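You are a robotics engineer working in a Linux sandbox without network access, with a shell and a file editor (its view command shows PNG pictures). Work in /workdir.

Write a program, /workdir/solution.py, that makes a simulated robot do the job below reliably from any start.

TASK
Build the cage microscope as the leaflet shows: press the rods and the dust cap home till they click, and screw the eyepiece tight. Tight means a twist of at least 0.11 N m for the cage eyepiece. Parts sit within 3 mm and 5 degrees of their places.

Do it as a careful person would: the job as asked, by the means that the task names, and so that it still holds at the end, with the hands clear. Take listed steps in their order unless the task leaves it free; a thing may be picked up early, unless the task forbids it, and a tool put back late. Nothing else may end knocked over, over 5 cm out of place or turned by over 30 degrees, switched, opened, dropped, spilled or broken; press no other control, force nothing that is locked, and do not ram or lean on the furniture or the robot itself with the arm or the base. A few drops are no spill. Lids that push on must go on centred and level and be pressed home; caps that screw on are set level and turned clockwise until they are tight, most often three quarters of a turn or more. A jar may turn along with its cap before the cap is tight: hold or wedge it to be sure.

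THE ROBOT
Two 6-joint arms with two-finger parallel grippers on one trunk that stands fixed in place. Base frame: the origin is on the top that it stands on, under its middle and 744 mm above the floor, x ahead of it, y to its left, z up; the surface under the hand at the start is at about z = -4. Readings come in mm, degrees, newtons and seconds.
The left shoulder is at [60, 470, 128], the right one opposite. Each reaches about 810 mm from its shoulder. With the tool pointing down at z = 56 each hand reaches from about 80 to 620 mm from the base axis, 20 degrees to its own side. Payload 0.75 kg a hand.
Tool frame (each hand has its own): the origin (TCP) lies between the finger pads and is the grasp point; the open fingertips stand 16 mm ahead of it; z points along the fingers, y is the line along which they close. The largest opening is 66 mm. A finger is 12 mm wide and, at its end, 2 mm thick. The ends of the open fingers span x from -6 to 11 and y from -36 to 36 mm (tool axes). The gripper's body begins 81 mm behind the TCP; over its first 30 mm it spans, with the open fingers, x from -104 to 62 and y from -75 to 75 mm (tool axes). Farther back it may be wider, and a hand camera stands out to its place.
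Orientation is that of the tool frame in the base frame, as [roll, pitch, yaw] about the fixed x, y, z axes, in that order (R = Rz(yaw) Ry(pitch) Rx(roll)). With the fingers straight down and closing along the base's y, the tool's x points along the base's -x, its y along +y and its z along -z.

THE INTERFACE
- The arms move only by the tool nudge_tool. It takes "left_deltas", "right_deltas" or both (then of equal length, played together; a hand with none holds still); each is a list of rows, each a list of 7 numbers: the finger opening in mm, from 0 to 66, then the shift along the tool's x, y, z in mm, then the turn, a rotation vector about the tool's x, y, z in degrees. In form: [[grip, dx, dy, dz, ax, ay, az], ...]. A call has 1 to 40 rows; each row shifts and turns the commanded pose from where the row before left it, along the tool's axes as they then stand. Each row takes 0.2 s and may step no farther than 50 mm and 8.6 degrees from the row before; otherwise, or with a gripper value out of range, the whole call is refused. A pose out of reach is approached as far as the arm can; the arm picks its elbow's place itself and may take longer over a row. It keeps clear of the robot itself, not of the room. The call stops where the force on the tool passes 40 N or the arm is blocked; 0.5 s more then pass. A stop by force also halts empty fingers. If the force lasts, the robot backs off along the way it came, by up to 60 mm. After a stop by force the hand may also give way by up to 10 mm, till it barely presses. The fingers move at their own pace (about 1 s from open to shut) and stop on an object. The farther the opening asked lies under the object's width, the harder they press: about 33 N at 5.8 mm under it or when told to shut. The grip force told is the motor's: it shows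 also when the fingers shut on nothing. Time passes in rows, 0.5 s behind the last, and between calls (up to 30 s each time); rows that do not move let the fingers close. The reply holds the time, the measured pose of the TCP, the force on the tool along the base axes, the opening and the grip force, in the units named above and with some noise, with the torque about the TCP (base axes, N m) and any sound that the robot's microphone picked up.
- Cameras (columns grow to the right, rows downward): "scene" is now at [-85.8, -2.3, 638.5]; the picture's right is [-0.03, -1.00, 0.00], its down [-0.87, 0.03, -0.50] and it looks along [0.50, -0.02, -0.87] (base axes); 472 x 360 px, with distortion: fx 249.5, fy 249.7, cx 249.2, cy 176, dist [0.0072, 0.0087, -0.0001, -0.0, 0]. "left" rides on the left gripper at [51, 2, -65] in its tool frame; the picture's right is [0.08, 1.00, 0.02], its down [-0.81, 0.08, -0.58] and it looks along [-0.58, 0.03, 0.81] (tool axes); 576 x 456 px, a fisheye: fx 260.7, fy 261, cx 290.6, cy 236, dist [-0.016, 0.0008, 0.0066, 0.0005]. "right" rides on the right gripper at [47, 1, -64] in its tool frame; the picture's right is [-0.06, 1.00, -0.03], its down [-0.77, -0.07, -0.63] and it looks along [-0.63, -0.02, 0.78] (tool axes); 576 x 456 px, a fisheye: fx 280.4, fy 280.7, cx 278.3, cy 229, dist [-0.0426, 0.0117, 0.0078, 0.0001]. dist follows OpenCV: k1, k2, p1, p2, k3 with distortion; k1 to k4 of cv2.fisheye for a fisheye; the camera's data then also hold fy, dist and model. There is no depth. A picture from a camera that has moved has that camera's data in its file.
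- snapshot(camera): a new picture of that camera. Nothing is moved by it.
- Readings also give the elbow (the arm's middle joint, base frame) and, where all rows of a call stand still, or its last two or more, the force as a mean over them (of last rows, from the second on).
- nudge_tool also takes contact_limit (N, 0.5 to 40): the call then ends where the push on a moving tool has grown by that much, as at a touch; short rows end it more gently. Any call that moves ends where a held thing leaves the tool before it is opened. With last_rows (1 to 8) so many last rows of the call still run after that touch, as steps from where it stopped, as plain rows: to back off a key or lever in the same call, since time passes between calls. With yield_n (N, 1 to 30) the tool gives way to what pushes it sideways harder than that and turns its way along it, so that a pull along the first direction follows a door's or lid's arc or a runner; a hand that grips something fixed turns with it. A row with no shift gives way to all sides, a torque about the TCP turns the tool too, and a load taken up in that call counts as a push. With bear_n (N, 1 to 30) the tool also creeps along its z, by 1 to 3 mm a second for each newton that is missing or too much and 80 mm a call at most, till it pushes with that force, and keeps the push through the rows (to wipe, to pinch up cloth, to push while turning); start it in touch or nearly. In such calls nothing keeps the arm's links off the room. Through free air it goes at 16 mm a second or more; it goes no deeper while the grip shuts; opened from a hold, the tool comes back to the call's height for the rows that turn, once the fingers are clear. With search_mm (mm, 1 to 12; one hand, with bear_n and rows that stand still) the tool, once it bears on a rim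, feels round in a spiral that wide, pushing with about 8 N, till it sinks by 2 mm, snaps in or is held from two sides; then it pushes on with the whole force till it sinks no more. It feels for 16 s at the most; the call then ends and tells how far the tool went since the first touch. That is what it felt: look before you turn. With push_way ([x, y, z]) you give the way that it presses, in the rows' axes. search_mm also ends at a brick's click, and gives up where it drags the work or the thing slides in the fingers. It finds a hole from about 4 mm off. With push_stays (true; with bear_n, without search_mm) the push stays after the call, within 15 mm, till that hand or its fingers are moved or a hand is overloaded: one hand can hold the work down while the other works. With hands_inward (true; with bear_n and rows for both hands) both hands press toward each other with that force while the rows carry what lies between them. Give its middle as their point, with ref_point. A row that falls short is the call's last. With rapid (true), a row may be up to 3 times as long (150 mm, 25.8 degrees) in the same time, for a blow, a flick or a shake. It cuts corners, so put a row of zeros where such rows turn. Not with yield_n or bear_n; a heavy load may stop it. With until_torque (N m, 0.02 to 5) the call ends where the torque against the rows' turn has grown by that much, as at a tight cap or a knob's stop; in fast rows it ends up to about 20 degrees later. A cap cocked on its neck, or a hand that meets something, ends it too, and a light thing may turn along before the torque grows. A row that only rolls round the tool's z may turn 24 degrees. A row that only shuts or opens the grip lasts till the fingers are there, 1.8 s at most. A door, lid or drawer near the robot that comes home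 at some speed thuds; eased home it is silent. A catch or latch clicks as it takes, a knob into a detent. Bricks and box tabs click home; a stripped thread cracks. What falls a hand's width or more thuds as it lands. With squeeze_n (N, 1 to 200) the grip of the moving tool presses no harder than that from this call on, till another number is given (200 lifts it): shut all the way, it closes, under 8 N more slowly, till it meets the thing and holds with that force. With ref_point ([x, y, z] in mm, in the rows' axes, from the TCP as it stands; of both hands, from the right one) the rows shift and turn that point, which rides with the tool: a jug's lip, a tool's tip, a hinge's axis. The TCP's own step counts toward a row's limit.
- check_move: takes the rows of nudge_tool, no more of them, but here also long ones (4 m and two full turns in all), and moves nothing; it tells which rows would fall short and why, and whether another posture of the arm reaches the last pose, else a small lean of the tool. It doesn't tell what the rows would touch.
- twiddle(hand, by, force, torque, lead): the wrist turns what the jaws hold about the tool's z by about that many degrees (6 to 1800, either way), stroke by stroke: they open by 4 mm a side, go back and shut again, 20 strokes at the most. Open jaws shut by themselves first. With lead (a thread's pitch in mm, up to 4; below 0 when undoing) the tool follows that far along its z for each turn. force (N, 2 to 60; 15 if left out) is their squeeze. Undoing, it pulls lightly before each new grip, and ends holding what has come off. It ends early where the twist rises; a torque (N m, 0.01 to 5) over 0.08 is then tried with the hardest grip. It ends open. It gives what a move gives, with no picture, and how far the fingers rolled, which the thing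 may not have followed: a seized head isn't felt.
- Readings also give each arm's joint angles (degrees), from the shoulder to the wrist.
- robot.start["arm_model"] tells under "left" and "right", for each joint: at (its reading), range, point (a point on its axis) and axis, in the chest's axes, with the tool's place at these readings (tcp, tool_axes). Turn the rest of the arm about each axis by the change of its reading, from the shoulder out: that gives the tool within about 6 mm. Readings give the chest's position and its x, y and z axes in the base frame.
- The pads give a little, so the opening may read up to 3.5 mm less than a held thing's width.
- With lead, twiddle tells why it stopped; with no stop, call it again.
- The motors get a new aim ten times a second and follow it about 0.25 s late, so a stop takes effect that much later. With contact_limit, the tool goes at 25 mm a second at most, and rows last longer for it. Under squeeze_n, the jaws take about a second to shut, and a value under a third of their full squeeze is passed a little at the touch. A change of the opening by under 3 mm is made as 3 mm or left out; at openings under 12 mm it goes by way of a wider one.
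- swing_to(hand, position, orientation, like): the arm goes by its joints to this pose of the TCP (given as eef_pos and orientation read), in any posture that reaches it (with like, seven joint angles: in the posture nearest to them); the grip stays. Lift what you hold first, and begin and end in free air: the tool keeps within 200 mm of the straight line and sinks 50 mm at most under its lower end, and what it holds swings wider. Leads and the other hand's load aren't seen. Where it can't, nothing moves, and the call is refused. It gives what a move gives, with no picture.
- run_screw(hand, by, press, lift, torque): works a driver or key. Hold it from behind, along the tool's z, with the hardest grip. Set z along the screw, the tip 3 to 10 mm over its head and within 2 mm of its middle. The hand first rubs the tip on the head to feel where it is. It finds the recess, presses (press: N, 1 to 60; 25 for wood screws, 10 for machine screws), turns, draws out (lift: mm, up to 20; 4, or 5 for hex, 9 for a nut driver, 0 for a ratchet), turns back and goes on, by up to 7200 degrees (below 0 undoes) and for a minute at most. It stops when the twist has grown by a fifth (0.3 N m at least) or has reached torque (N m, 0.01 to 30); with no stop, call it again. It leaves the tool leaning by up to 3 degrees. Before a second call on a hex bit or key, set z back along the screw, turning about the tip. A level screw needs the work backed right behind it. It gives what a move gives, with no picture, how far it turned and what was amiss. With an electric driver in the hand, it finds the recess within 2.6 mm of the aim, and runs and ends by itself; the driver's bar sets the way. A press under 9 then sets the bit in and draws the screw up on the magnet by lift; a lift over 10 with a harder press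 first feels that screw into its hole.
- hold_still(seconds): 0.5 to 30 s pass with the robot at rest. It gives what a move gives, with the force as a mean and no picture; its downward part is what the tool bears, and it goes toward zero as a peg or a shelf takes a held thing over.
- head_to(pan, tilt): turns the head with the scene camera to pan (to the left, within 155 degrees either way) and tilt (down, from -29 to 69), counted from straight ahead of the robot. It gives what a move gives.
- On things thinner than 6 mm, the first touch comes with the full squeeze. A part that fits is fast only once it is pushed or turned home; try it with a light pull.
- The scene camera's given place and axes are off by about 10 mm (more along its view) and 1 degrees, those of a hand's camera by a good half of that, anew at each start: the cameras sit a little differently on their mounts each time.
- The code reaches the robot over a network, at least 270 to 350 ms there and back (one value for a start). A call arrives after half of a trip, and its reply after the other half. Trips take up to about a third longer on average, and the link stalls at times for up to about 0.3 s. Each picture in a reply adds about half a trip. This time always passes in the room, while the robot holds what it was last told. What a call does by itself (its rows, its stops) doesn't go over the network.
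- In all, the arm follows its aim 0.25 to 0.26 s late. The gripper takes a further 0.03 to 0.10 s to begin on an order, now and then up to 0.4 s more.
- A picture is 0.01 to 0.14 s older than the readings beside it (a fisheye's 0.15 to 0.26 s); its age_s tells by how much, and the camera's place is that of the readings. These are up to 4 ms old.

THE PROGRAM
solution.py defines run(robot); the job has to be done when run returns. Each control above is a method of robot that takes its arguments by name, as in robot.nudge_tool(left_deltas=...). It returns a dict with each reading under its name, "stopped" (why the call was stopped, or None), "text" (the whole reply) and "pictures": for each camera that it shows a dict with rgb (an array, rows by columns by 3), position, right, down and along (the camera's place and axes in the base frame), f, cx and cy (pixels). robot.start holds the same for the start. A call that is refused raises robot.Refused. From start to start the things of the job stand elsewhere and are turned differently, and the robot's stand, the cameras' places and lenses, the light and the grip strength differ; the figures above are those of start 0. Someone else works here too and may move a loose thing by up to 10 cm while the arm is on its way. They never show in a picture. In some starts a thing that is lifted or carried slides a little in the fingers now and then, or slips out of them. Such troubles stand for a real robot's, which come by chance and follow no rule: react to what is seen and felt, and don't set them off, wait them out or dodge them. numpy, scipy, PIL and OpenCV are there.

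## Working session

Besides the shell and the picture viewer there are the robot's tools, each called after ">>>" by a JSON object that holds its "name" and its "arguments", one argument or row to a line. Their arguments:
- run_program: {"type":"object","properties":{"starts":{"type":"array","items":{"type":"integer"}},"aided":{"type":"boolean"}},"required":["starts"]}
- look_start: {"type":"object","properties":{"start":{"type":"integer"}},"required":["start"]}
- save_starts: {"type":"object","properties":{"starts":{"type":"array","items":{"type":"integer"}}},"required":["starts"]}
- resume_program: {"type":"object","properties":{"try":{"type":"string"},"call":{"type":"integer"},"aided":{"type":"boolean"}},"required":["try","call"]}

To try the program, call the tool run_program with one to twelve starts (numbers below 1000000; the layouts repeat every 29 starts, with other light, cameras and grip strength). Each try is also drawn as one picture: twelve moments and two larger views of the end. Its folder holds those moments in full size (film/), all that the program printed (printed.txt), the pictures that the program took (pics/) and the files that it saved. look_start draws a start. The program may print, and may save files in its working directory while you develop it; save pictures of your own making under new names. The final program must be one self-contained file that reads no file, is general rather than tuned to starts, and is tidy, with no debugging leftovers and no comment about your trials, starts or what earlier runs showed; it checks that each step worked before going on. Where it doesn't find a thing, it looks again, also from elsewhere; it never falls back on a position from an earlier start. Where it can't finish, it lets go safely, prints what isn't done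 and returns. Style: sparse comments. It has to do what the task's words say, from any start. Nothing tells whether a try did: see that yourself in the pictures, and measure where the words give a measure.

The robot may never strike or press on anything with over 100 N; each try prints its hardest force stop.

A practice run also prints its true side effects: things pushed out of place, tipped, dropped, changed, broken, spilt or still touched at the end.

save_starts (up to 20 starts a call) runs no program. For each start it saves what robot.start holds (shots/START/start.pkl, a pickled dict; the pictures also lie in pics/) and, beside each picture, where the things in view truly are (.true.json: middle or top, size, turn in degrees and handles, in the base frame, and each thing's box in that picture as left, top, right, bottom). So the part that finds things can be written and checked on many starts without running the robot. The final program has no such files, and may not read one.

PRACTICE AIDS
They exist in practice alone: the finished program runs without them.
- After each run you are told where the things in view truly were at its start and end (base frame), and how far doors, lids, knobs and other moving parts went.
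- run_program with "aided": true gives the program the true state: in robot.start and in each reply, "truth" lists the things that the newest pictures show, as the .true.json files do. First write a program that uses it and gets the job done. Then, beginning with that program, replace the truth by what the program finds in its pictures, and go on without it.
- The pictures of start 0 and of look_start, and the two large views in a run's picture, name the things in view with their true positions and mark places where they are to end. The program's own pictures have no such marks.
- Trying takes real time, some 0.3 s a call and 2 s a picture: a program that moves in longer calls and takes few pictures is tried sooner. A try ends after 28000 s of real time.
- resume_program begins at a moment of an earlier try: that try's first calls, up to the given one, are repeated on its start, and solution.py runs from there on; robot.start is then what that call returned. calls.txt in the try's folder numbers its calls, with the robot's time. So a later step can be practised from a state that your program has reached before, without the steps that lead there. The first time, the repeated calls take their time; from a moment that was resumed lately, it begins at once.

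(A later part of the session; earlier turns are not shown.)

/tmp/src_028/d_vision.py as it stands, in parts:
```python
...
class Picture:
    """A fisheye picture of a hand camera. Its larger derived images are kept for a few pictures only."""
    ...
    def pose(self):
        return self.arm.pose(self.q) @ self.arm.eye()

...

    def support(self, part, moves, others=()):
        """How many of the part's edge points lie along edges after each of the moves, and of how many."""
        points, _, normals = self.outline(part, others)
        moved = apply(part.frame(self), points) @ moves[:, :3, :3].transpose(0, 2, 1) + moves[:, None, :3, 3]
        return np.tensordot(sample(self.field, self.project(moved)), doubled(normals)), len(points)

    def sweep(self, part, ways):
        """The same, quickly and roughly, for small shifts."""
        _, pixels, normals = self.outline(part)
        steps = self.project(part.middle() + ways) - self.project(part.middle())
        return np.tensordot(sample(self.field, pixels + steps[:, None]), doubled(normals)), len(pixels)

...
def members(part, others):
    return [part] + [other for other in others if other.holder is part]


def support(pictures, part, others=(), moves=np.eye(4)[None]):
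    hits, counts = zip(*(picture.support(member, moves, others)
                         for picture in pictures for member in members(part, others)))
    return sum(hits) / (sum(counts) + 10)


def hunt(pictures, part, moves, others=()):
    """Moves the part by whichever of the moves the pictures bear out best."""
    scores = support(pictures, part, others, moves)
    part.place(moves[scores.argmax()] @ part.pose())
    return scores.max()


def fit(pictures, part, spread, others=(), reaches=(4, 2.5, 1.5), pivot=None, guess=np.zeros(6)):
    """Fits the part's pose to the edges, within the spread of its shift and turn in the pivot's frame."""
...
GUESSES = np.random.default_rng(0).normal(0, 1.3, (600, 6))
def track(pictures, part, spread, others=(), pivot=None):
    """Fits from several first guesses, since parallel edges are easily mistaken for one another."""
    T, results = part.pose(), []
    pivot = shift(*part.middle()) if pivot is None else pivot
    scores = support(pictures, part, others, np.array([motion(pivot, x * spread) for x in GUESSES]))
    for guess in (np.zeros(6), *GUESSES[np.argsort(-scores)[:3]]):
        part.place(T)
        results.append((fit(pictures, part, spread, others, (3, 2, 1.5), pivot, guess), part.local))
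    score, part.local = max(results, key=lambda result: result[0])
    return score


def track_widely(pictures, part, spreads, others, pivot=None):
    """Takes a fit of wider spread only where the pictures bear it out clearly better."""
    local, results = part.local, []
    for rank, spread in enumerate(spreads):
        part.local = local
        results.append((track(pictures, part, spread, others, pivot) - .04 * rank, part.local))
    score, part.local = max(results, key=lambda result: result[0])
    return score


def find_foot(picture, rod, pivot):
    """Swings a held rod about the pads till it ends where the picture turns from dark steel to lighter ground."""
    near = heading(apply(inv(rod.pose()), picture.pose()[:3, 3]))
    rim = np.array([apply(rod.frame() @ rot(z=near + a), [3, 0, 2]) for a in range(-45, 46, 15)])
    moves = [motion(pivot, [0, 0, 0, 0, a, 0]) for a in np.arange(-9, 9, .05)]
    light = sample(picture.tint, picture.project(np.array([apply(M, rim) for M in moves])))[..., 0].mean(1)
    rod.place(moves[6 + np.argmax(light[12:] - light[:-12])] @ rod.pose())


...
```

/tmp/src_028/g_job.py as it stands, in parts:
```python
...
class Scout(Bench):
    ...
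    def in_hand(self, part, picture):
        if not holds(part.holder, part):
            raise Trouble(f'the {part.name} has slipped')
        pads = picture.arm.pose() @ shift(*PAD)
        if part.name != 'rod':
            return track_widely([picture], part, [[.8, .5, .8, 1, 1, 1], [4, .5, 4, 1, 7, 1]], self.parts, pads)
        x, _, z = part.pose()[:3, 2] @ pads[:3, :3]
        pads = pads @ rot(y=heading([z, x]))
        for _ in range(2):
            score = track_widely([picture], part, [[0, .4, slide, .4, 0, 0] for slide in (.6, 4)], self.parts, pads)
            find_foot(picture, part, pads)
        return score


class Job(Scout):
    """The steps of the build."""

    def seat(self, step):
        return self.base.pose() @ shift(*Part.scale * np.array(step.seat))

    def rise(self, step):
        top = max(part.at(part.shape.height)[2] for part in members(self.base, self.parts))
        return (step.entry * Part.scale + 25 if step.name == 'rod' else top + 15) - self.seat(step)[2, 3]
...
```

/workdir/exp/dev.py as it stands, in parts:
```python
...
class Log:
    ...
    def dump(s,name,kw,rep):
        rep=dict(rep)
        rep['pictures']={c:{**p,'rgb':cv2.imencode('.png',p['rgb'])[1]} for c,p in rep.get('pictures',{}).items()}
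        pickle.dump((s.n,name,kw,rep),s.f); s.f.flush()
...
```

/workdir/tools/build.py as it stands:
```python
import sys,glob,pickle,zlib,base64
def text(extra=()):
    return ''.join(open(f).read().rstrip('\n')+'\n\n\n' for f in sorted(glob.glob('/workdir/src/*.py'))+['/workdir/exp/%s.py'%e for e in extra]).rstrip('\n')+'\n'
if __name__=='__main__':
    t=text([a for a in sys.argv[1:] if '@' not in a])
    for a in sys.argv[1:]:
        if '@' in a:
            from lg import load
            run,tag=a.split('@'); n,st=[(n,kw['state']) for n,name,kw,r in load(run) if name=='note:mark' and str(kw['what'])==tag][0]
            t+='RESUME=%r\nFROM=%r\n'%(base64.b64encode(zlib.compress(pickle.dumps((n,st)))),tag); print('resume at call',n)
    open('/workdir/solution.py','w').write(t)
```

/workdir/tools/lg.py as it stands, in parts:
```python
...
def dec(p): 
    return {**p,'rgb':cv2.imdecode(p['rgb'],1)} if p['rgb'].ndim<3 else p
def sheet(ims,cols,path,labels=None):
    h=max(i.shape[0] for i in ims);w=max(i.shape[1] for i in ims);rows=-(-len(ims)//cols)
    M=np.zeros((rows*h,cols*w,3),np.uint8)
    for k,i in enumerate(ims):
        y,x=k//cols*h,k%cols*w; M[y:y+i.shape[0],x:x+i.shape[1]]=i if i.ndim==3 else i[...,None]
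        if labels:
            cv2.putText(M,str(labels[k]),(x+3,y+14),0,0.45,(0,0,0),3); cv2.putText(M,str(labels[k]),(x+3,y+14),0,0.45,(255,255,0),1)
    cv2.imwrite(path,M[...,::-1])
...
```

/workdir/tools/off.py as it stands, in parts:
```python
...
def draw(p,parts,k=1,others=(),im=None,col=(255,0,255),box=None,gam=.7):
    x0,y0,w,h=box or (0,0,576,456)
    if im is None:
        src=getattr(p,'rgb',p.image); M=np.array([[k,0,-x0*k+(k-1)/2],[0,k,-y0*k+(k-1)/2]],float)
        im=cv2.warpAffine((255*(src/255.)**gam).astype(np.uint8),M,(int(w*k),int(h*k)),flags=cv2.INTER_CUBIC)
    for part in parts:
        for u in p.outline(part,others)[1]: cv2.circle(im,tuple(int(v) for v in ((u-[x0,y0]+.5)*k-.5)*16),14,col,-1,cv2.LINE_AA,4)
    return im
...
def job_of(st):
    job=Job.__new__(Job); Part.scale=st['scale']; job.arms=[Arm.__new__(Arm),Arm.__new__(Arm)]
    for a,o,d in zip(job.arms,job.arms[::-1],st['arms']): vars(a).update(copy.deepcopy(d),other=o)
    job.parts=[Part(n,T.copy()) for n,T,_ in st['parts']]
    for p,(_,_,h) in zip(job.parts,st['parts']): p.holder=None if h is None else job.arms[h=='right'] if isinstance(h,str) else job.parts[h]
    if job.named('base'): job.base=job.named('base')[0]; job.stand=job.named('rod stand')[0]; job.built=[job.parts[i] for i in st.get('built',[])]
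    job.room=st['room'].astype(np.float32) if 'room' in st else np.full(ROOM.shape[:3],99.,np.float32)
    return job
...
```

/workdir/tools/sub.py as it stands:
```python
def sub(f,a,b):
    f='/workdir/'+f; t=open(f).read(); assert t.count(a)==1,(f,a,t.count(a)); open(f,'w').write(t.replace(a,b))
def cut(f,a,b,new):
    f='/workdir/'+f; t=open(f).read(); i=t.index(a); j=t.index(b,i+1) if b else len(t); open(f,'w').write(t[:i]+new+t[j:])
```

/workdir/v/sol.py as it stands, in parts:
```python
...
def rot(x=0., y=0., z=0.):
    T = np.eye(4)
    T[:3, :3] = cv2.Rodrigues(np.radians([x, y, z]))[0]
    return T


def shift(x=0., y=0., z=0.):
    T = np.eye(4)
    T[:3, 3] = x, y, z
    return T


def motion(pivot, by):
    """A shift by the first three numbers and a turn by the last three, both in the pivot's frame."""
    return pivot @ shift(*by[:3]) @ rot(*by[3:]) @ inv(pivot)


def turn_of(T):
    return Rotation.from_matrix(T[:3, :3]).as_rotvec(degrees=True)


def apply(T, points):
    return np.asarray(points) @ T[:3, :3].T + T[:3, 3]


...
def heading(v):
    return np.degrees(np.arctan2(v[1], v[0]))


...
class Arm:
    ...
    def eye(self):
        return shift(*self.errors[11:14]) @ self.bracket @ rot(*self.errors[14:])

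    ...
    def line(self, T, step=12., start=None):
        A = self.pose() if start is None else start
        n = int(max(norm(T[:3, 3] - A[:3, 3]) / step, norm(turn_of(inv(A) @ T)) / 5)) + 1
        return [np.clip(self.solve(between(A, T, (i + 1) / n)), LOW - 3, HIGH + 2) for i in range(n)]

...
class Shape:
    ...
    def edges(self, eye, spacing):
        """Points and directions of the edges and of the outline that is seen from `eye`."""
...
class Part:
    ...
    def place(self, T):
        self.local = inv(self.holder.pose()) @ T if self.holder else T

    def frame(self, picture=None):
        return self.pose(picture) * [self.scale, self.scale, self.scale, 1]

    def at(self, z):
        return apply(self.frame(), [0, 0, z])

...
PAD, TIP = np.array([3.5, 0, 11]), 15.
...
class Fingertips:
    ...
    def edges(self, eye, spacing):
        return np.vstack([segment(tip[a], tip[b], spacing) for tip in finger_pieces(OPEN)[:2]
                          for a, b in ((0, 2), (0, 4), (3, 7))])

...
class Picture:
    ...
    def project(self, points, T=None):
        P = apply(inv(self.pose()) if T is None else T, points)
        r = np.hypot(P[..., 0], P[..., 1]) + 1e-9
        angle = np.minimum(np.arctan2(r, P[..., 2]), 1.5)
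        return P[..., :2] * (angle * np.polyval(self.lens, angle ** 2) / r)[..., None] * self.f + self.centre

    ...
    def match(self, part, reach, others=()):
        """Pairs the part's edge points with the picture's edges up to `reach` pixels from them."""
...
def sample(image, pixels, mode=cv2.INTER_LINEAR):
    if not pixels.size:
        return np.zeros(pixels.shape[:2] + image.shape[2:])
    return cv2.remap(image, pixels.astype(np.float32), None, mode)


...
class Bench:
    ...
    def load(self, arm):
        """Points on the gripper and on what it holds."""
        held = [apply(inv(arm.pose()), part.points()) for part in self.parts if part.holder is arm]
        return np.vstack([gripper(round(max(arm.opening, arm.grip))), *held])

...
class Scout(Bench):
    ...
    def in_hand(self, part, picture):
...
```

View /workdir/v/a.png

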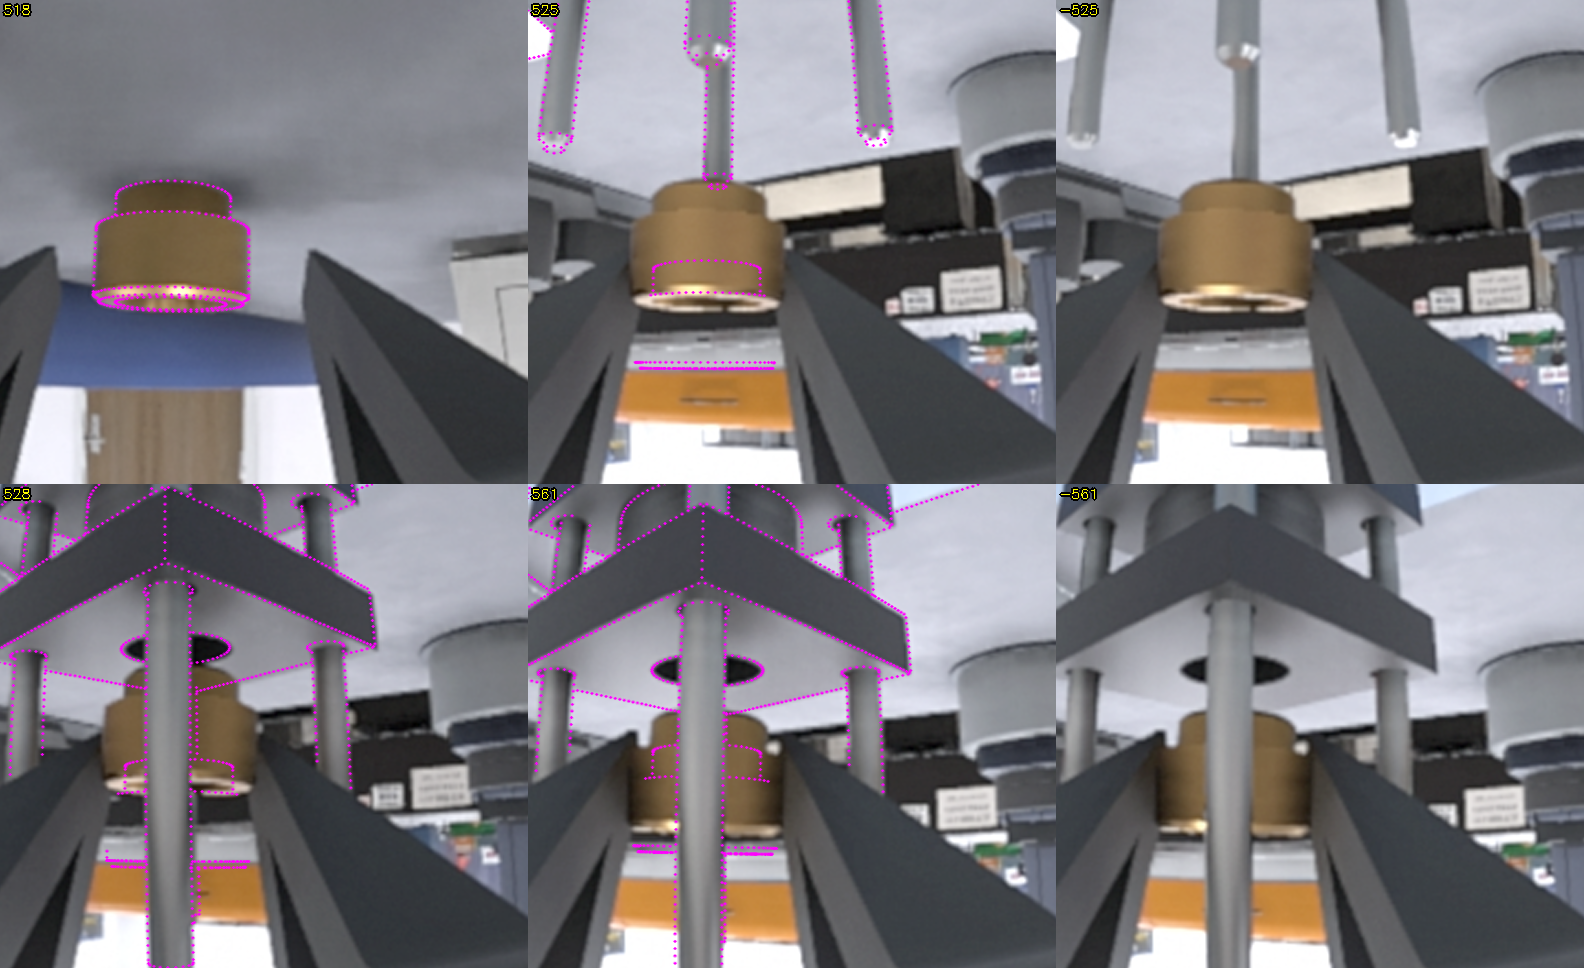

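```bash
cd /workdir/tools && cat > /tmp/ed.py <<'EOF'
from sub import *
f='src/d_vision.py'
sub(f,'''    def support(self, part, moves, others=()):
        """How many of the part's edge points lie along edges after each of the moves, and of how many."""
        points, _, normals = self.outline(part, others)
''','''    def sparse_outline(self, part, others=()):
        """The outline without the points that crowd together where a face is seen edge-on."""
        outline = self.outline(part, others)
        single = np.unique(outline[1] // 3 @ [1, 1e4], return_index=True)[1]
        return [column[single] for column in outline]

    def support(self, part, moves, others=()):
        """How many of the part's edge points lie along edges after each of the moves, and of how many."""
        points, _, normals = self.sparse_outline(part, others)
''')
sub(f,"        _, pixels, normals = self.outline(part)\n","        _, pixels, normals = self.sparse_outline(part)\n")
cut(f,"def support(pictures","def hunt",'''def tally(pictures, part, others=(), moves=np.eye(4)[None]):
    return map(sum, zip(*(picture.support(member, moves, others)
                          for picture in pictures for member in members(part, others))))


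def support(*arguments):
    """The share of a part's outline that shows as edges."""
    hits, count = tally(*arguments)
    return hits / (count + 10)


def evidence(*arguments):
    """How much more of the outline shows than would by chance. Unlike the share, it does not favour hiding."""
    hits, count = tally(*arguments)
    return hits - .25 * count


''')
cut(f,"    scores = support(pictures, part, others, np.array([motion(pivot, x * spread)","def find_foot",'''    scores = support(pictures, part, others, np.array([motion(pivot, x * spread) for x in GUESSES]))
    for guess in (np.zeros(6), *GUESSES[np.argsort(-scores)[:4]]):
        part.place(T)
        score = fit(pictures, part, spread, others, (3, 2, 1.5), pivot, guess)
        results.append((evidence(pictures, part, others)[0], score, part.local))
    _, score, part.local = max(results, key=lambda result: result[0])
    return score


def track_widely(pictures, part, spreads, others, pivot=None):
    """Takes a fit of wider spread only where the pictures bear it out clearly better."""
    local, results = part.local, []
    for rank, spread in enumerate(spreads):
        part.local = local
        score = track(pictures, part, spread, others, pivot)
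        results.append(((evidence(pictures, part, others)[0] + 20) * .92 ** rank, score, part.local))
    _, score, part.local = max(results, key=lambda result: result[0])
    return score


''')
EOF
python3 - < /tmp/ed.py; cat > h6.py <<'EOF'
# cache of first in-hand looks
from off import *
import glob,off
out=[]
for run in sorted(glob.glob('/workdir/runs/02[78]_start*')):
    L=load(run); prev=None; k=0; first=None
    for i,(m,nm,kw,r) in enumerate(L):
        if nm=='note:snap':
            w=kw['what']
            k=k+1 if w=='look' and prev=='look' else 0 if prev=='take' else 9
            if w=='look' and k<2 and L[i+1][1]=='snapshot':
                cam=L[i+1][2]['camera']; st=kw['state']
                if k==0: first=st
                j=[q for q,p in enumerate(st['parts']) if p[2]==cam][0]; st['parts'][j]=first['parts'][j]
                if k==0 or L[i-1][1]=='nudge_tool' and m-m0<5: out.append((run[-11:],m+1,k,st,cam,L[i+1][3]['pictures'][cam]))
                m0=m
            prev=w
pickle.dump(out,open('/workdir/v/looks.pkl','wb')); print(len(out))
EOF
python3 h6.py; cat > h7.py <<'EOF'
# benchmark of in_hand: plain and after a made-up slide
from off import *
import collections
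C=pickle.load(open('/workdir/v/looks.pkl','rb')); rng=np.random.default_rng(1); res=collections.defaultdict(list)
for run,n,k,st,cam,pic in C[int(sys.argv[1])::int(sys.argv[2])]:
    job=job_of(st); arm=job.arms[cam=='right']; p=Picture(arm,dec(pic)); part=[q for q in job.parts if q.holder is arm][0]
    if len(sys.argv)>3 and part.name not in sys.argv[3:]: continue
    L0,f0=part.local,part.at(0); T0=part.pose()
    try: s=job.in_hand(part,p)
    except Trouble: continue
    f1,T1=part.at(0),part.pose(); a=norm(turn_of(T1@inv(T0))[:2])
    if norm(f1-f0)>2.5 or a>3: print(run,n,k,part.name,round(s,2),f1-f0,round(a,1))
    pads=arm.pose()@shift(*PAD); part.place(shift(z=rng.uniform(4,8)*rng.choice([1,1,-1]))@motion(pads,[rng.normal(),0,rng.normal(),0,rng.normal()*3,0])@T1); job.in_hand(part,p)
    res[part.name].append(norm(part.at(0)-f1)<1.2 and norm(turn_of(T1@inv(part.pose()))[:2])<2)
print({k:f'{sum(v)}/{len(v)}' for k,v in res.items()})
EOF
(timeout 560 python3 h7.py 0 2 > /tmp/a.txt 2>&1 &) ; sleep 3; timeout 560 python3 h7.py 1 2 > /tmp/b.txt 2>&1; sleep 20; cat /tmp/a.txt /tmp/b.txt
```

```text
350
027_start16 94 0 lamp 0.85 [ 0.25 -0.87 -3.4 ] 0.7
/027_start2 290 0 plate 0.84 [-0.34  0.12 -8.65] 3.0
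/027_start2 326 1 target cell 0.6 [-0.41 -0.28 -6.05] 1.6
/027_start2 457 0 objective 0.64 [1.49 1.56 1.65] 5.9
027_start23 511 0 rod 0.58 [ 6.74 15.61  0.14] 12.7
028_start12 605 0 plate 0.89 [-0.11  1.51 -2.1 ] 2.2
028_start16 564 1 objective 0.5 [-0.5  0.5 -2.6] 0.1
028_start16 601 1 long tube 0.87 [-0.62  0.96 -1.55] 3.7
/028_start2 853 0 head plate 0.74 [-0.06 -0.13 -7.25] 1.4
/028_start2 959 0 dust cap 0.69 [ 0.24 -0.36 -3.42] 0.6
/028_start4 433 0 plate 0.85 [-2.16  1.82 -2.04] 1.4
/028_start6 312 0 plate 0.85 [-1.   -0.24 -4.71] 0.5
{'lamp': '13/14', 'rod': '7/42', 'target cell': '18/20', 'short tube': '17/20', 'plate': '20/20', 'objective': '15/20', 'long tube': '17/19', 'head plate': '7/7', 'eyepiece': '8/8', 'dust cap': '4/5'}
027_start12 448 0 plate 0.84 [ 1.46  0.17 -2.35] 2.5
027_start12 683 0 head plate 0.78 [-0.01 -0.13 -7.84] 1.0
027_start13 213 0 rod 0.66 [-0.08  0.65 -4.51] 0.3
027_start13 690 0 head plate 0.81 [ 0.87  0.05 -7.91] 0.3
027_start16 296 0 plate 0.87 [-0.32  0.06 -6.31] 1.0
/027_start2 323 0 target cell 0.63 [ 0.03  0.29 -6.23] 0.5
027_start23 514 1 rod 0.63 [ 4.53  7.15 -3.4 ] 6.6
028_start12 237 0 rod 0.71 [  0.1    0.11 -16.25] 0.1
028_start12 485 0 plate 0.85 [ 2.24  0.04 -2.96] 1.7
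028_start16 561 0 objective 0.67 [-0.38  0.59 -2.58] 0.2
028_start16 598 0 long tube 0.88 [-0.52  0.68 -1.61] 3.8
028_start16 634 0 head plate 0.84 [ 0.31  0.05 -2.76] 1.4
/028_start2 724 0 plate 0.82 [-0.03  0.99 -4.67] 1.2
/028_start6 492 1 objective 0.43 [ 0.9   1.07 -1.27] 3.1
/028_start7 491 0 plate 0.78 [ 0.75  0.04 -4.96] 2.6
{'rod': '12/43', 'plate': '18/21', 'target cell': '17/20', 'short tube': '16/20', 'objective': '14/20', 'long tube': '16/19', 'head plate': '11/11', 'lamp': '8/8', 'dust cap': '7/8', 'eyepiece': '4/5'}
```

```bash
cd /workdir/tools && cat > /tmp/ed.py <<'EOF'
from sub import *
f='src/d_vision.py'
sub(f,"* .92 ** rank","* .975 ** rank ** 2")
f='src/g_job.py'
cut(f,"        pads = picture.arm.pose() @ shift(*PAD)","class Job",'''        pads = picture.arm.pose() @ shift(*PAD)
        x, _, z = part.pose()[:3, 2] @ pads[:3, :3]
        pads = pads @ rot(y=heading([z, x]))
        if part.name != 'rod':
            spreads = [.8, .5, .8, 1, 1, 1], [.8, .5, 6, 1, 1, 1], [4, .5, 4, 1, 7, 1]
            return track_widely([picture], part, spreads, self.parts, pads)
        for _ in range(2):
            score = track_widely([picture], part, [[0, .4, slide, .4, 0, 0] for slide in (.6, 6)], self.parts, pads)
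            find_foot(picture, part, pads)
        return score


''')
sub('tools/h7.py',"    res[part.name].append(","    if norm(part.at(0)-f1)>1.5: bad[part.name].append((run[-7:],n,*(part.at(0)-f1).round().astype(int).tolist()))\n    res[part.name].append(")
sub('tools/h7.py',"res=collections.defaultdict(list)","res=collections.defaultdict(list); bad=collections.defaultdict(list)")
open('/workdir/tools/h7.py','a').write("for k,v in bad.items(): print(k,v[:6])\n")
EOF
python3 - < /tmp/ed.py; (timeout 560 python3 h7.py 0 2 > /tmp/a.txt 2>&1 &) ; sleep 3; timeout 560 python3 h7.py 1 2 > /tmp/b.txt 2>&1; sleep 10; cat /tmp/a.txt /tmp/b.txt
```

```text
027_start16 94 0 lamp 0.85 [ 0.26 -0.91 -3.45] 0.7
/027_start2 135 0 rod 0.67 [ 0.28 -0.29  2.59] 0.1
/027_start2 290 0 plate 0.84 [-0.32  0.13 -8.64] 3.0
/027_start2 326 1 target cell 0.62 [-0.36 -0.26 -6.06] 1.5
027_start23 511 0 rod 0.64 [ 6.8  14.97 -2.52] 12.2
028_start12 605 0 plate 0.89 [-0.11  1.52 -2.1 ] 2.2
028_start16 564 1 objective 0.49 [-0.47  0.44 -2.61] 0.1
/028_start2 766 0 objective 0.63 [0.77 0.44 1.35] 7.0
/028_start2 853 0 head plate 0.74 [-0.06 -0.13 -7.25] 1.4
/028_start2 959 0 dust cap 0.69 [ 0.24 -0.34 -3.42] 0.6
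028_start21 652 0 objective 0.53 [0.64 1.26 0.34] 3.2
/028_start4 433 0 plate 0.85 [-2.16  1.81 -2.04] 1.4
/028_start6 312 0 plate 0.85 [-1.   -0.24 -4.71] 0.5
{'lamp': '14/14', 'rod': '13/42', 'target cell': '18/20', 'short tube': '17/20', 'plate': '20/20', 'objective': '18/20', 'long tube': '16/19', 'head plate': '7/7', 'eyepiece': '7/8', 'dust cap': '5/5'}
short tube [('_start1', 454, -1, 1, 1)]
rod [('start13', 175, 2, 0, 9), ('start13', 261, 0, 0, -2), ('start21', 126, -6, -1, -21), ('start23', 135, 0, 1, -6), ('start23', 511, 0, 0, -2), ('start26', 181, 0, 0, -2)]
objective [('_start2', 457, 1, 1, 2), ('_start7', 525, 2, -1, 18)]
eyepiece [('start26', 613, 1, -1, -1)]
target cell [('_start2', 610, 1, 1, 1)]
027_start12 448 0 plate 0.84 [ 1.46  0.16 -2.35] 2.5
027_start12 683 0 head plate 0.78 [-0.01 -0.14 -7.83] 1.0
027_start13 213 0 rod 0.66 [-0.1   0.75 -4.44] 0.4
027_start13 690 0 head plate 0.79 [ 0.83  0.05 -7.94] 0.4
027_start16 296 0 plate 0.87 [-0.32  0.06 -6.31] 1.0
027_start16 358 1 target cell 0.55 [ 0.37 -0.67 -0.92] 3.1
/027_start2 323 0 target cell 0.63 [-0.01  0.24 -6.24] 0.5
027_start23 514 1 rod 0.63 [ 4.51  7.22 -3.45] 6.7
028_start12 237 0 rod 0.71 [  0.1    0.11 -16.34] 0.1
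028_start12 485 0 plate 0.85 [ 2.24  0.04 -2.96] 1.7
028_start16 561 0 objective 0.67 [-0.31  0.58 -2.59] 0.2
028_start16 634 0 head plate 0.84 [ 0.31  0.05 -2.76] 1.4
/028_start2 724 0 plate 0.82 [-0.03  0.99 -4.67] 1.1
/028_start7 491 0 plate 0.78 [ 0.74  0.03 -4.95] 2.5
/028_start9 213 0 rod 0.6 [ -0.01  -0.11 -11.66] 0.2
{'rod': '18/43', 'plate': '21/21', 'target cell': '13/20', 'short tube': '20/20', 'objective': '15/20', 'long tube': '15/19', 'head plate': '11/11', 'lamp': '8/8', 'dust cap': '8/8', 'eyepiece': '4/5'}
rod [('start12', 192, -2, 0, -9), ('start21', 166, -4, -2, -18), ('start21', 253, 1, 0, 3), ('start26', 128, 0, 0, -2), ('start26', 227, 0, 2, 5), ('start28', 156, 0, 2, 7)]
objective [('start21', 538, 1, 3, 0), ('_start7', 528, 1, 0, 18)]
long tube [('start16', 598, 0, 1, -1), ('_start6', 543, -1, 1, 0)]
target cell [('start21', 452, 1, 2, 1)]
eyepiece [('_start5', 672, 2, 2, -1)]
```

```bash
cd /workdir/tools && cat > h8.py <<'EOF'
from off import *
C=[c for c in pickle.load(open('/workdir/v/looks.pkl','rb')) if any(p[0]=='rod' and p[2]==c[4] for p in c[3]['parts'])]
want=[('028_start9',213),('028_start12',237),('027_start13',213),('027_start21',126),('027_start13',175),('027_start28',156),('027_start23',511),('027_start26',227)]
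ims=[];lab=[]
for run,n,k,st,cam,pic in C:
    if not any(run.endswith(a) and n==b for a,b in want): continue
    job=job_of(st); arm=job.arms[cam=='right']; p=Picture(arm,dec(pic)); part=[q for q in job.parts if q.holder is arm][0]
    u=p.project(np.array([part.at(0),part.at(128)])); c=u.mean(0); box=(c[0]-35,c[1]-120,70,240)
    im=draw(p,[],2.8,box=box)
    for v in u: y=int((v[1]-box[1])*2.8); cv2.line(im,(0,y),(25,y),(255,0,255),1)
    ims.append(im); lab.append(run[-7:]+' %d'%n)
sheet(ims,8,'/workdir/v/a.png',lab)
EOF
python3 h8.py; grep -A1 -E "^\[(237)\] fit rod" ../runs/028_start12/dev.txt | cut -c1-100; grep -m3 -A3 -E "^\[(24[0-9])\]" ../runs/028_start12/dev.txt | cut -c1-150
```

```text
[237] fit rod held 0.76 [-0.    0.07 -0.02] [ 0.09  0.   -0.  ]
[237] fit rod held 0.84 [ -0.     0.11 -16.1 ] [ 0.11  0.   -0.  ]
[237] fit rod held 0.83 [-0.    0.01 -0.08] [-0.01 -0.    0.  ]
[237] fit rod held 0.84 [-0.   -0.   -0.37] [-0.01 -0.    0.  ]
[237] fit base  0.92 [ 0.78 -2.63  0.27] [-0.   -0.07 -0.04]
[242] hover [ 0.13 -0.15  0.43] [ 0.15  0.03 -0.11] 5
[243]   sink rod [20.1  20.12 18.  ] ([374.0, 57.0, 71.0], 34.0, 1) [ 1.5 -1.2  2.9]
[244]   move rod [18.87 19.29 10.5 ] ([374.0, 56.0, 64.0], 34.0, 1) [ 6.1 -7.6  3.5]
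[245]   bear rod [18.73 19.21 10.51] ([374.0, 56.0, 64.0], 35.0, 1) [ 5.6 -7.8  4.8]
[246]   bear rod [19.61 19.78 10.71] ([373.0, 57.0, 64.0], 35.0, 1) [ 5.4 -6.9  6.9]
[247]   bear rod [20.94 21.17 10.58] ([373.0, 57.0, 64.0], 35.0, 0) [-1.8  2.   5.4]
```

View /workdir/v/a.png

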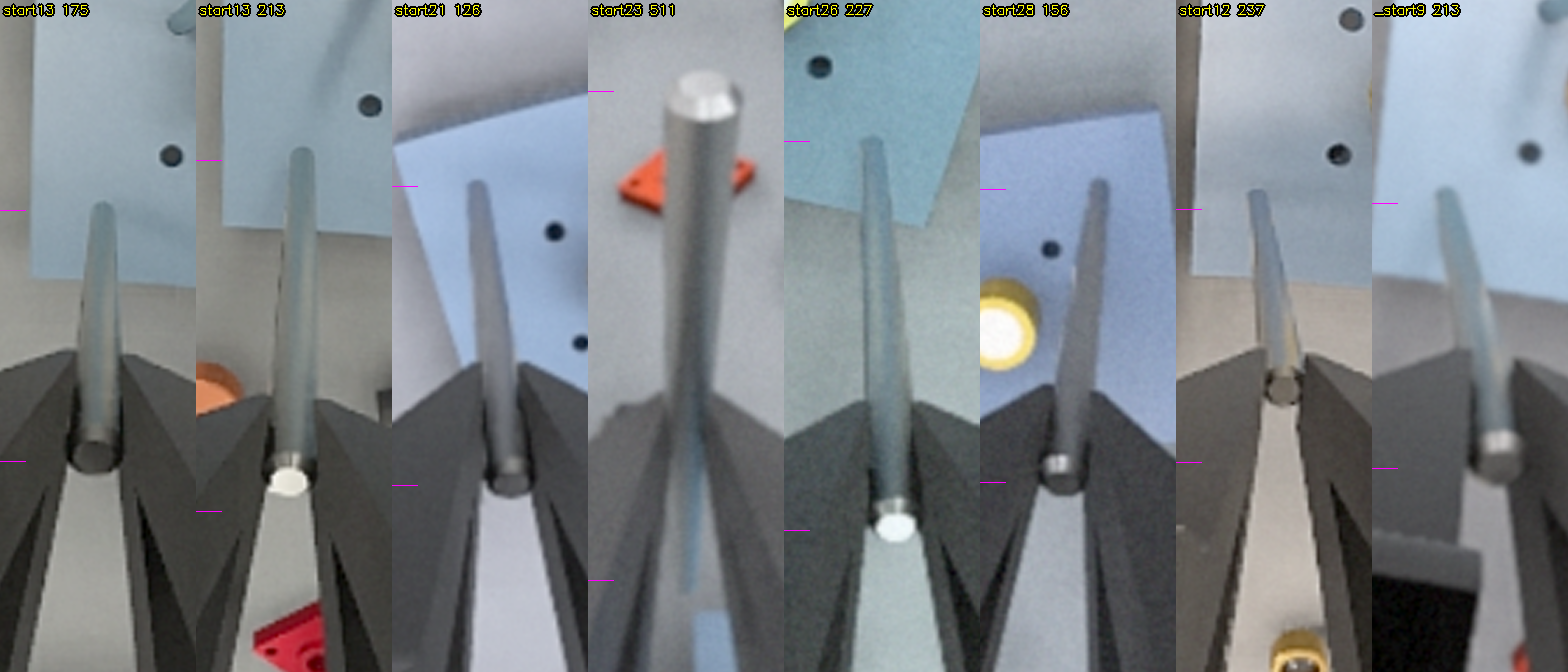

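```bash
cd /workdir/tools && cat > h9.py <<'EOF'
from off import *
C=[c for c in pickle.load(open('/workdir/v/looks.pkl','rb')) if any(p[0]=='rod' and p[2]==c[4] for p in c[3]['parts'])]
R=[]
for run,n,k,st,cam,pic in C:
    job=job_of(st); arm=job.arms[cam=='right']; p=Picture(arm,dec(pic)); rod=[q for q in job.parts if q.holder is arm][0]
    near = heading(apply(inv(rod.pose()), p.pose()[:3, 3])); F=rod.frame()@rot(z=near); zs=np.arange(-22,12,.25)
    def ring(r,z,angles): return sample(p.tint,p.project(apply(F,np.array([[r*np.cos(np.radians(a)),r*np.sin(np.radians(a)),z] for a in angles])+zs[:,None,None]*[0,0,1])))
    def e(r0,r1,z,angles): return norm(ring(r0,z,angles)-ring(r1,z,angles),axis=2)
    far=range(140,221,20); nr=range(-40,41,20)
    a=np.sqrt(e(1,2.8,128,far)).mean(1); b=np.sqrt(e(1,2.6,128,nr)).mean(1); c=np.sqrt(e(2.8,5.5,128,[165,180,195])).mean(1); d=np.sqrt(e(-1,1,128,nr)).mean(1)
    R.append([zs[np.argmax(s)] for s in (a,a+.5*b,a-c,a+.5*b-c,a+.5*b-c-.5*d,a+.3*b-.6*c-.5*d)])
    if abs(np.array(R[-1])[2:]).max()>2.5: print(run,n,np.array(R[-1]))
R=np.array(R); print(np.median(R,0),(abs(R)>2.5).sum(0),np.percentile(R,[10,90],axis=0))
EOF
python3 h9.py
```

```text
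/027_start1 150 [11.   11.   -4.75 -0.75 -0.75 -0.75]
/027_start1 297 [-3.   -2.75 -3.   -3.   -3.   -3.  ]
027_start12 277 [ 7.   -1.    6.75  6.75  6.75  6.75]
027_start12 337 [-8.   -4.5  -5.5  -4.5  -4.   -7.75]
027_start13 213 [11.75 -4.5  -9.5  -4.5  -4.5  -4.5 ]
027_start13 261 [-3.5   0.5  -3.75  0.25  0.25  0.5 ]
/027_start2 172 [11. 11. 11. 11. 11. 11.]
027_start23 135 [-8.75 -4.75 -5.5  -5.25 -5.   -5.  ]
027_start23 173 [ 4.5   6.5   6.   -3.75 -0.5  -0.5 ]
027_start23 511 [-3.75 -3.75 -3.5  -3.75 -3.75 -3.75]
027_start26 128 [11.75 -1.   11.75 -1.   -1.   -1.  ]
027_start26 227 [-4.75 -0.75 -4.75 -0.5  -0.5  -0.5 ]
027_start26 266 [8.75 9.   8.75 9.   8.75 8.75]
027_start27 170 [ 7.25  8.75 11.   11.25 10.75 10.5 ]
027_start28 266 [-8.75 -8.75 -8.75 -4.5  -8.75 -8.75]
/028_start1 147 [ 9.75 11.75 -4.75 -1.   -0.75 -4.75]
/028_start1 305 [-0.25 -0.5  -3.25 -3.25 -0.75 -0.5 ]
028_start10 216 [-3.75 -3.75 -3.5  -3.5  -3.5  -3.5 ]
028_start10 291 [-3.75 -3.75  1.25  1.25 -4.25 -4.25]
028_start12 237 [-17.5  -17.75 -17.75 -17.75 -17.75 -17.75]
028_start12 291 [ 4.5  -0.75 11.    4.75  5.    5.  ]
028_start12 350 [-8.25 -4.5  -7.75 -4.5  -4.   -7.75]
/028_start2 174 [10.5 10.5 10.5 10.5 10.5 10.5]
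028_start21 163 [-1.25  4.25  4.25  4.5   4.25  4.25]
028_start21 247 [-0.5  -0.5   5.75 -0.5  -0.5  -0.5 ]
028_start21 294 [-4.   -3.5  -3.75 -3.5  -3.25 -3.5 ]
/028_start5 132 [-3.5  -3.5  -3.   -2.75 -0.25 -0.25]
/028_start5 217 [11.25 -3.   -5.25 -3.   -3.   -3.  ]
/028_start6 143 [-1.75 -1.75 -9.   -1.75 -1.75 -1.75]
/028_start6 179 [-6.5 -6.5 -7.5 -4.  -7.5 -7.5]
/028_start6 261 [-3.25 -0.5  -3.25 -3.25  0.   -3.25]
/028_start7 146 [-5.25 -0.5  -5.25 -0.5  -0.5  -0.5 ]
/028_start8 134 [-6.   -6.   -6.25 -0.5  -0.5  -0.5 ]
/028_start8 250 [-5.25 -5.25 -5.75 -5.75  0.    0.  ]
/028_start9 143 [0.5  0.5  3.25 0.75 0.75 0.75]
/028_start9 213 [-6.25 -5.75 -6.75 -0.5  -0.25 -0.25]
[-1.   -0.75 -0.5  -0.5  -0.5  -0.5 ] [50 33 35 24 20 22] [[-7.55 -5.15 -5.65 -3.75 -3.65 -4.05]
 [ 8.15  3.45  5.15  1.05  0.65  0.65]]
```

```bash
cd /workdir/tools && cat > h10.py <<'EOF'
from off import *
C=[c for c in pickle.load(open('/workdir/v/looks.pkl','rb')) if any(p[0]=='rod' and p[2]==c[4] for p in c[3]['parts'])]
ims=[]
for run,n,k,st,cam,pic in C:
    job=job_of(st); arm=job.arms[cam=='right']; p=Picture(arm,dec(pic)); rod=[q for q in job.parts if q.holder is arm][0]
    u=p.project(rod.at(128)); box=(u[0]-14,u[1]-35,28,70); im=draw(p,[],2.4,box=box,gam=.6); cv2.line(im,(0,84),(6,84),(255,0,255),1); ims.append(im)
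sheet(ims,22,'/workdir/v/a.png')
EOF
python3 h10.py; cd ../runs; python3 - <<'EOF'
import glob,re,collections,numpy as np
seat={'lamp':[10],'rod':[10],'plate':[40,72],'target cell':[46],'short tube':[52],'objective':[78],'long tube':[84],'head plate':[116],'eyepiece':[130.5],'dust cap':[157]}
R=collections.defaultdict(list); B=collections.defaultdict(list); P=collections.defaultdict(list)
for f in glob.glob('02[78]_*/dev.txt'):
    last=None; nb=0; npk=0
    for l in open(f):
        m=re.match(r'\[\d+\]\s+move ([a-z ]+) \[([^\]]*)\]',l)
        if m: last=(m[1],float(m[2].split()[2]))
        nb+=' bear ' in l; npk+=' sink ' in l
        if '] done' in l and last: R[last[0]].append(min((last[1]-s for s in seat[last[0]]),key=abs)); B[last[0]].append(nb); P[last[0]].append(npk); nb=npk=0
for k,v in R.items(): print(k,np.percentile(v,[0,10,50,90,100]).round(1),'bears',np.bincount(B[k]),'pecks',np.bincount(P[k]))
EOF
```

```text
lamp [-0.2  0.3  0.8  1.1  1.6] bears [22] pecks [ 0 20  2]
rod [-0.4  0.8  1.4  2.2  4.2] bears [ 8 20 24 12  5  6  3  1  1  2  0  1] pecks [ 0 63 16  4]
plate [-0.8 -0.4  0.2  0.7  3.4] bears [40] pecks [ 0 37  1  1  0  0  0  0  0  0  0  1]
target cell [-1.8 -1.3  0.2  0.7  0.9] bears [20] pecks [ 0 14  3  1  2]
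short tube [-0.8 -0.3  0.1  0.6  0.7] bears [20] pecks [ 0 19  0  1]
objective [-0.6 -0.3  0.2  0.7  1.3] bears [19] pecks [ 0 16  2  1]
long tube [-0.9 -0.5  0.1  0.6  0.8] bears [19] pecks [ 0 18  1]
head plate [-0.   0.2  0.5  0.9  1.1] bears [18] pecks [ 0 18]
eyepiece [-1.2 -1.  -0.5  0.9  1.2] bears [13] pecks [ 0 13]
dust cap [0.9 1.2 1.8 2.4 3.7] bears [0 0 3 3 3 0 4] pecks [ 0 11  2]
```

View /workdir/v/a.png

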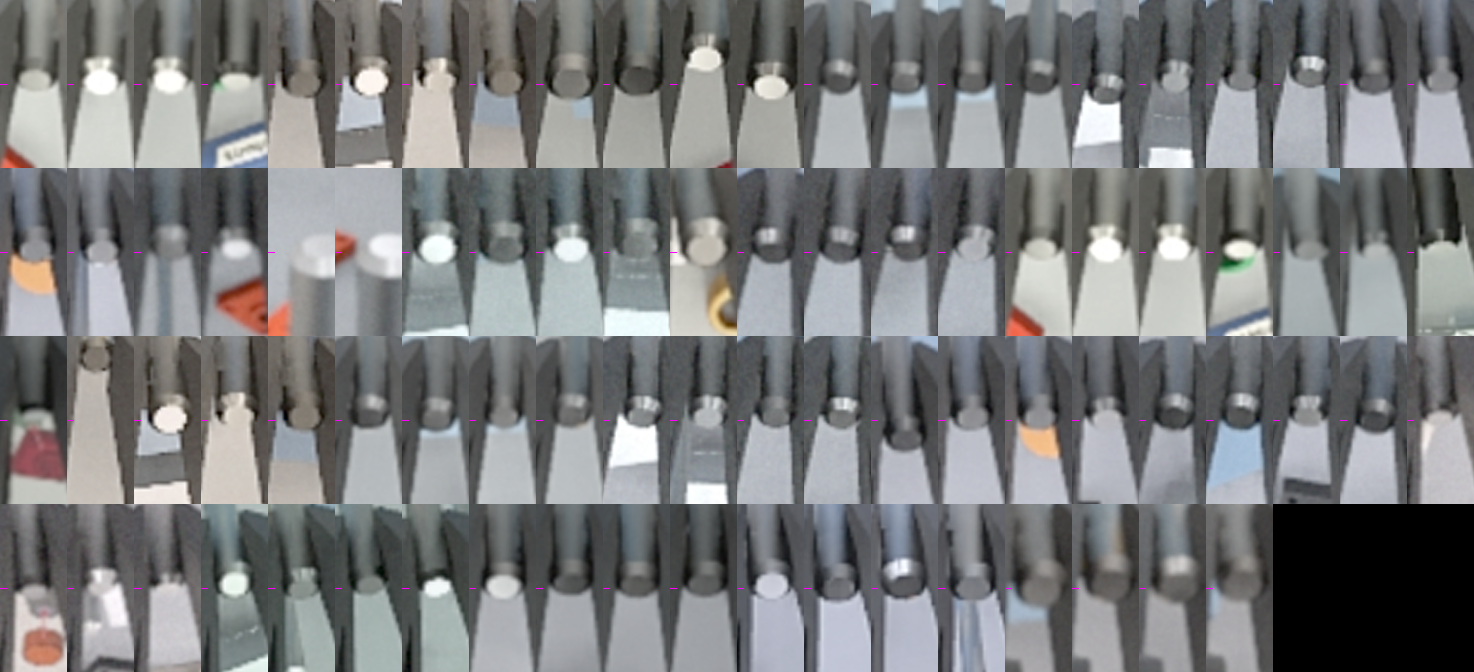

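```bash
cd /workdir/runs; python3 - <<'EOF'
import glob,re
for f in sorted(glob.glob('02[78]_*/dev.txt')):
    buf=[]
    for l in open(f):
        buf.append(l)
        if '] done' in l:
            n=sum(' bear ' in b for b in buf)
            if n>=9:
                print(f,[b[:60] for b in buf if ' take ' in b]); i=[k for k,b in enumerate(buf) if ' bear ' in b][0]
                if n>9 or '028' in f: print(''.join(b[:130].rstrip()+'\n' for b in buf[i-2:-3]))
            buf=[]
EOF
```

```text
027_start12/dev.txt ['[373] take rod left cost 0.41 lean 0 [-42.  30.  67.  -1.  8']
[396]   glide rod [ 19.96 -20.32  18.08] ([411.0, 56.0, 70.0], 98.0, 0) [  8.9 -10.4   2.1]
[397]   move rod [ 19.51 -20.59  11.8 ] ([410.0, 55.0, 64.0], 98.0, 0) [ 6.7 -6.4  2.1]
[398]   bear rod [ 19.84 -20.28  11.7 ] ([410.0, 56.0, 64.0], 98.0, 0) [ 1.4 -1.1  1.9]
[399]   bear rod [ 19.84 -19.96  11.59] ([410.0, 56.0, 64.0], 98.0, 0) [-0.9  0.   2.3]
[400]   bear rod [ 20.69 -18.41  11.67] ([410.0, 56.0, 64.0], 98.0, 1) [-5.5  6.6  2.6]
[401]   bear rod [ 19.82 -18.53  11.66] ([409.0, 56.0, 64.0], 98.0, 1) [-1.4  1.4  6.6]
[402]   bear rod [ 19.6  -18.41  11.34] ([410.0, 55.0, 64.0], 98.0, 1) [-1.3  1.2 11.3]
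[403]   bear rod [ 19.7  -17.58   7.04] ([409.0, 55.0, 64.0], 99.0, 1) [ 0.2 -1.9 12. ]
[416] hover [ 0.18 -0.35  1.51] [-0.    0.08  0.03] 5
[417]   sink [ 6.8 -9.3  6.2]
[418]   bear [ 0.6 -0.7  4.7]
[419]   bear [-4.3  5.7  4. ]
[420]   bear [ 1.5 -0.8 10. ]
[421]   bear [-2.6  2.8 10.6]
[422]    ! nudge_tool {'heard': 'snap'}
[422]   bear [ 3.6 -4.7 15. ]
[423]   move [-8.3 10.  -3.5]

028_start12/dev.txt ['[217] take rod left cost 0.16 lean 0 [-51.  14.  92.  -4.  7']
[243]   sink rod [20.1  20.12 18.  ] ([374.0, 57.0, 71.0], 34.0, 1) [ 1.5 -1.2  2.9]
[244]   move rod [18.87 19.29 10.5 ] ([374.0, 56.0, 64.0], 34.0, 1) [ 6.1 -7.6  3.5]
[245]   bear rod [18.73 19.21 10.51] ([374.0, 56.0, 64.0], 35.0, 1) [ 5.6 -7.8  4.8]
[246]   bear rod [19.61 19.78 10.71] ([373.0, 57.0, 64.0], 35.0, 1) [ 5.4 -6.9  6.9]
[247]   bear rod [20.94 21.17 10.58] ([373.0, 57.0, 64.0], 35.0, 0) [-1.8  2.   5.4]
[248]   bear rod [19.92 20.45 10.48] ([373.0, 57.0, 64.0], 35.0, 1) [ 1.7 -2.6  9.2]
[249]   bear rod [19.37 20.29 10.06] ([373.0, 57.0, 64.0], 35.0, 1) [ 2.3 -2.7 12.9]
[250]   bear rod [22.89 23.09  6.16] ([372.0, 58.0, 64.0], 36.0, 1) [-1.5  2.6 11.1]
[262] hover [-0.34  0.29 -0.24] [ 0.08  0.08 -0.05] 5
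[263]   sink [ 3.8 -5.3 10.4]
[264]   bear [ 2.2 -2.6 12. ]
[265]   bear [-1.1  2.1 11.8]
[266]    ! nudge_tool {'heard': 'snap'}
[266]   bear [ 2.3 -3.4 17.9]
[267]   move [-7.   8.5 -4. ]

028_start12/dev.txt ['[272] take rod left cost 0.41 lean 0 [-48.  22.  80.  -2.  8']
[303]   glide rod [-19.51  20.57  17.08] ([373.0, 20.0, 69.0], 168.0, 0) [  8.3 -11.1   2.3]
[304]   move rod [-20.69  19.71  11.29] ([373.0, 19.0, 64.0], 170.0, 0) [-2.6  4.2  4.1]
[305]   bear rod [-22.02  19.2   11.08] ([374.0, 19.0, 64.0], 172.0, 1) [ 0.2 -0.9  8.2]
[306]   bear rod [-20.68  19.54  10.86] ([373.0, 19.0, 64.0], 172.0, 0) [-4.2  5.9  8.4]
[307]   bear rod [-20.8   19.63   9.89] ([373.0, 19.0, 64.0], 173.0, 0) [-0.6  0.4 10.6]
[308]   bear rod [-19.6   20.06   5.14] ([373.0, 19.0, 64.0], 175.0, 0) [ 2.9 -4.5 12.7]
[321] hover [-0.56  0.06  0.44] [-0.05 -0.14 -0.08] 5
[322]   sink [ 6.4 -7.7  4.5]
[323]   bear [-1.3  1.5  4.7]
[324]   bear [-4.4  5.4  4.3]
[325]   bear [ 0.8 -0.6  8.5]
[326]   bear [ 2.7 -2.9 11.7]
[327]    ! nudge_tool {'heard': 'snap'}
[327]   bear [ 0.2 -0.7 13.4]
[328]   move [-5.6  8.5 -3.4]
```

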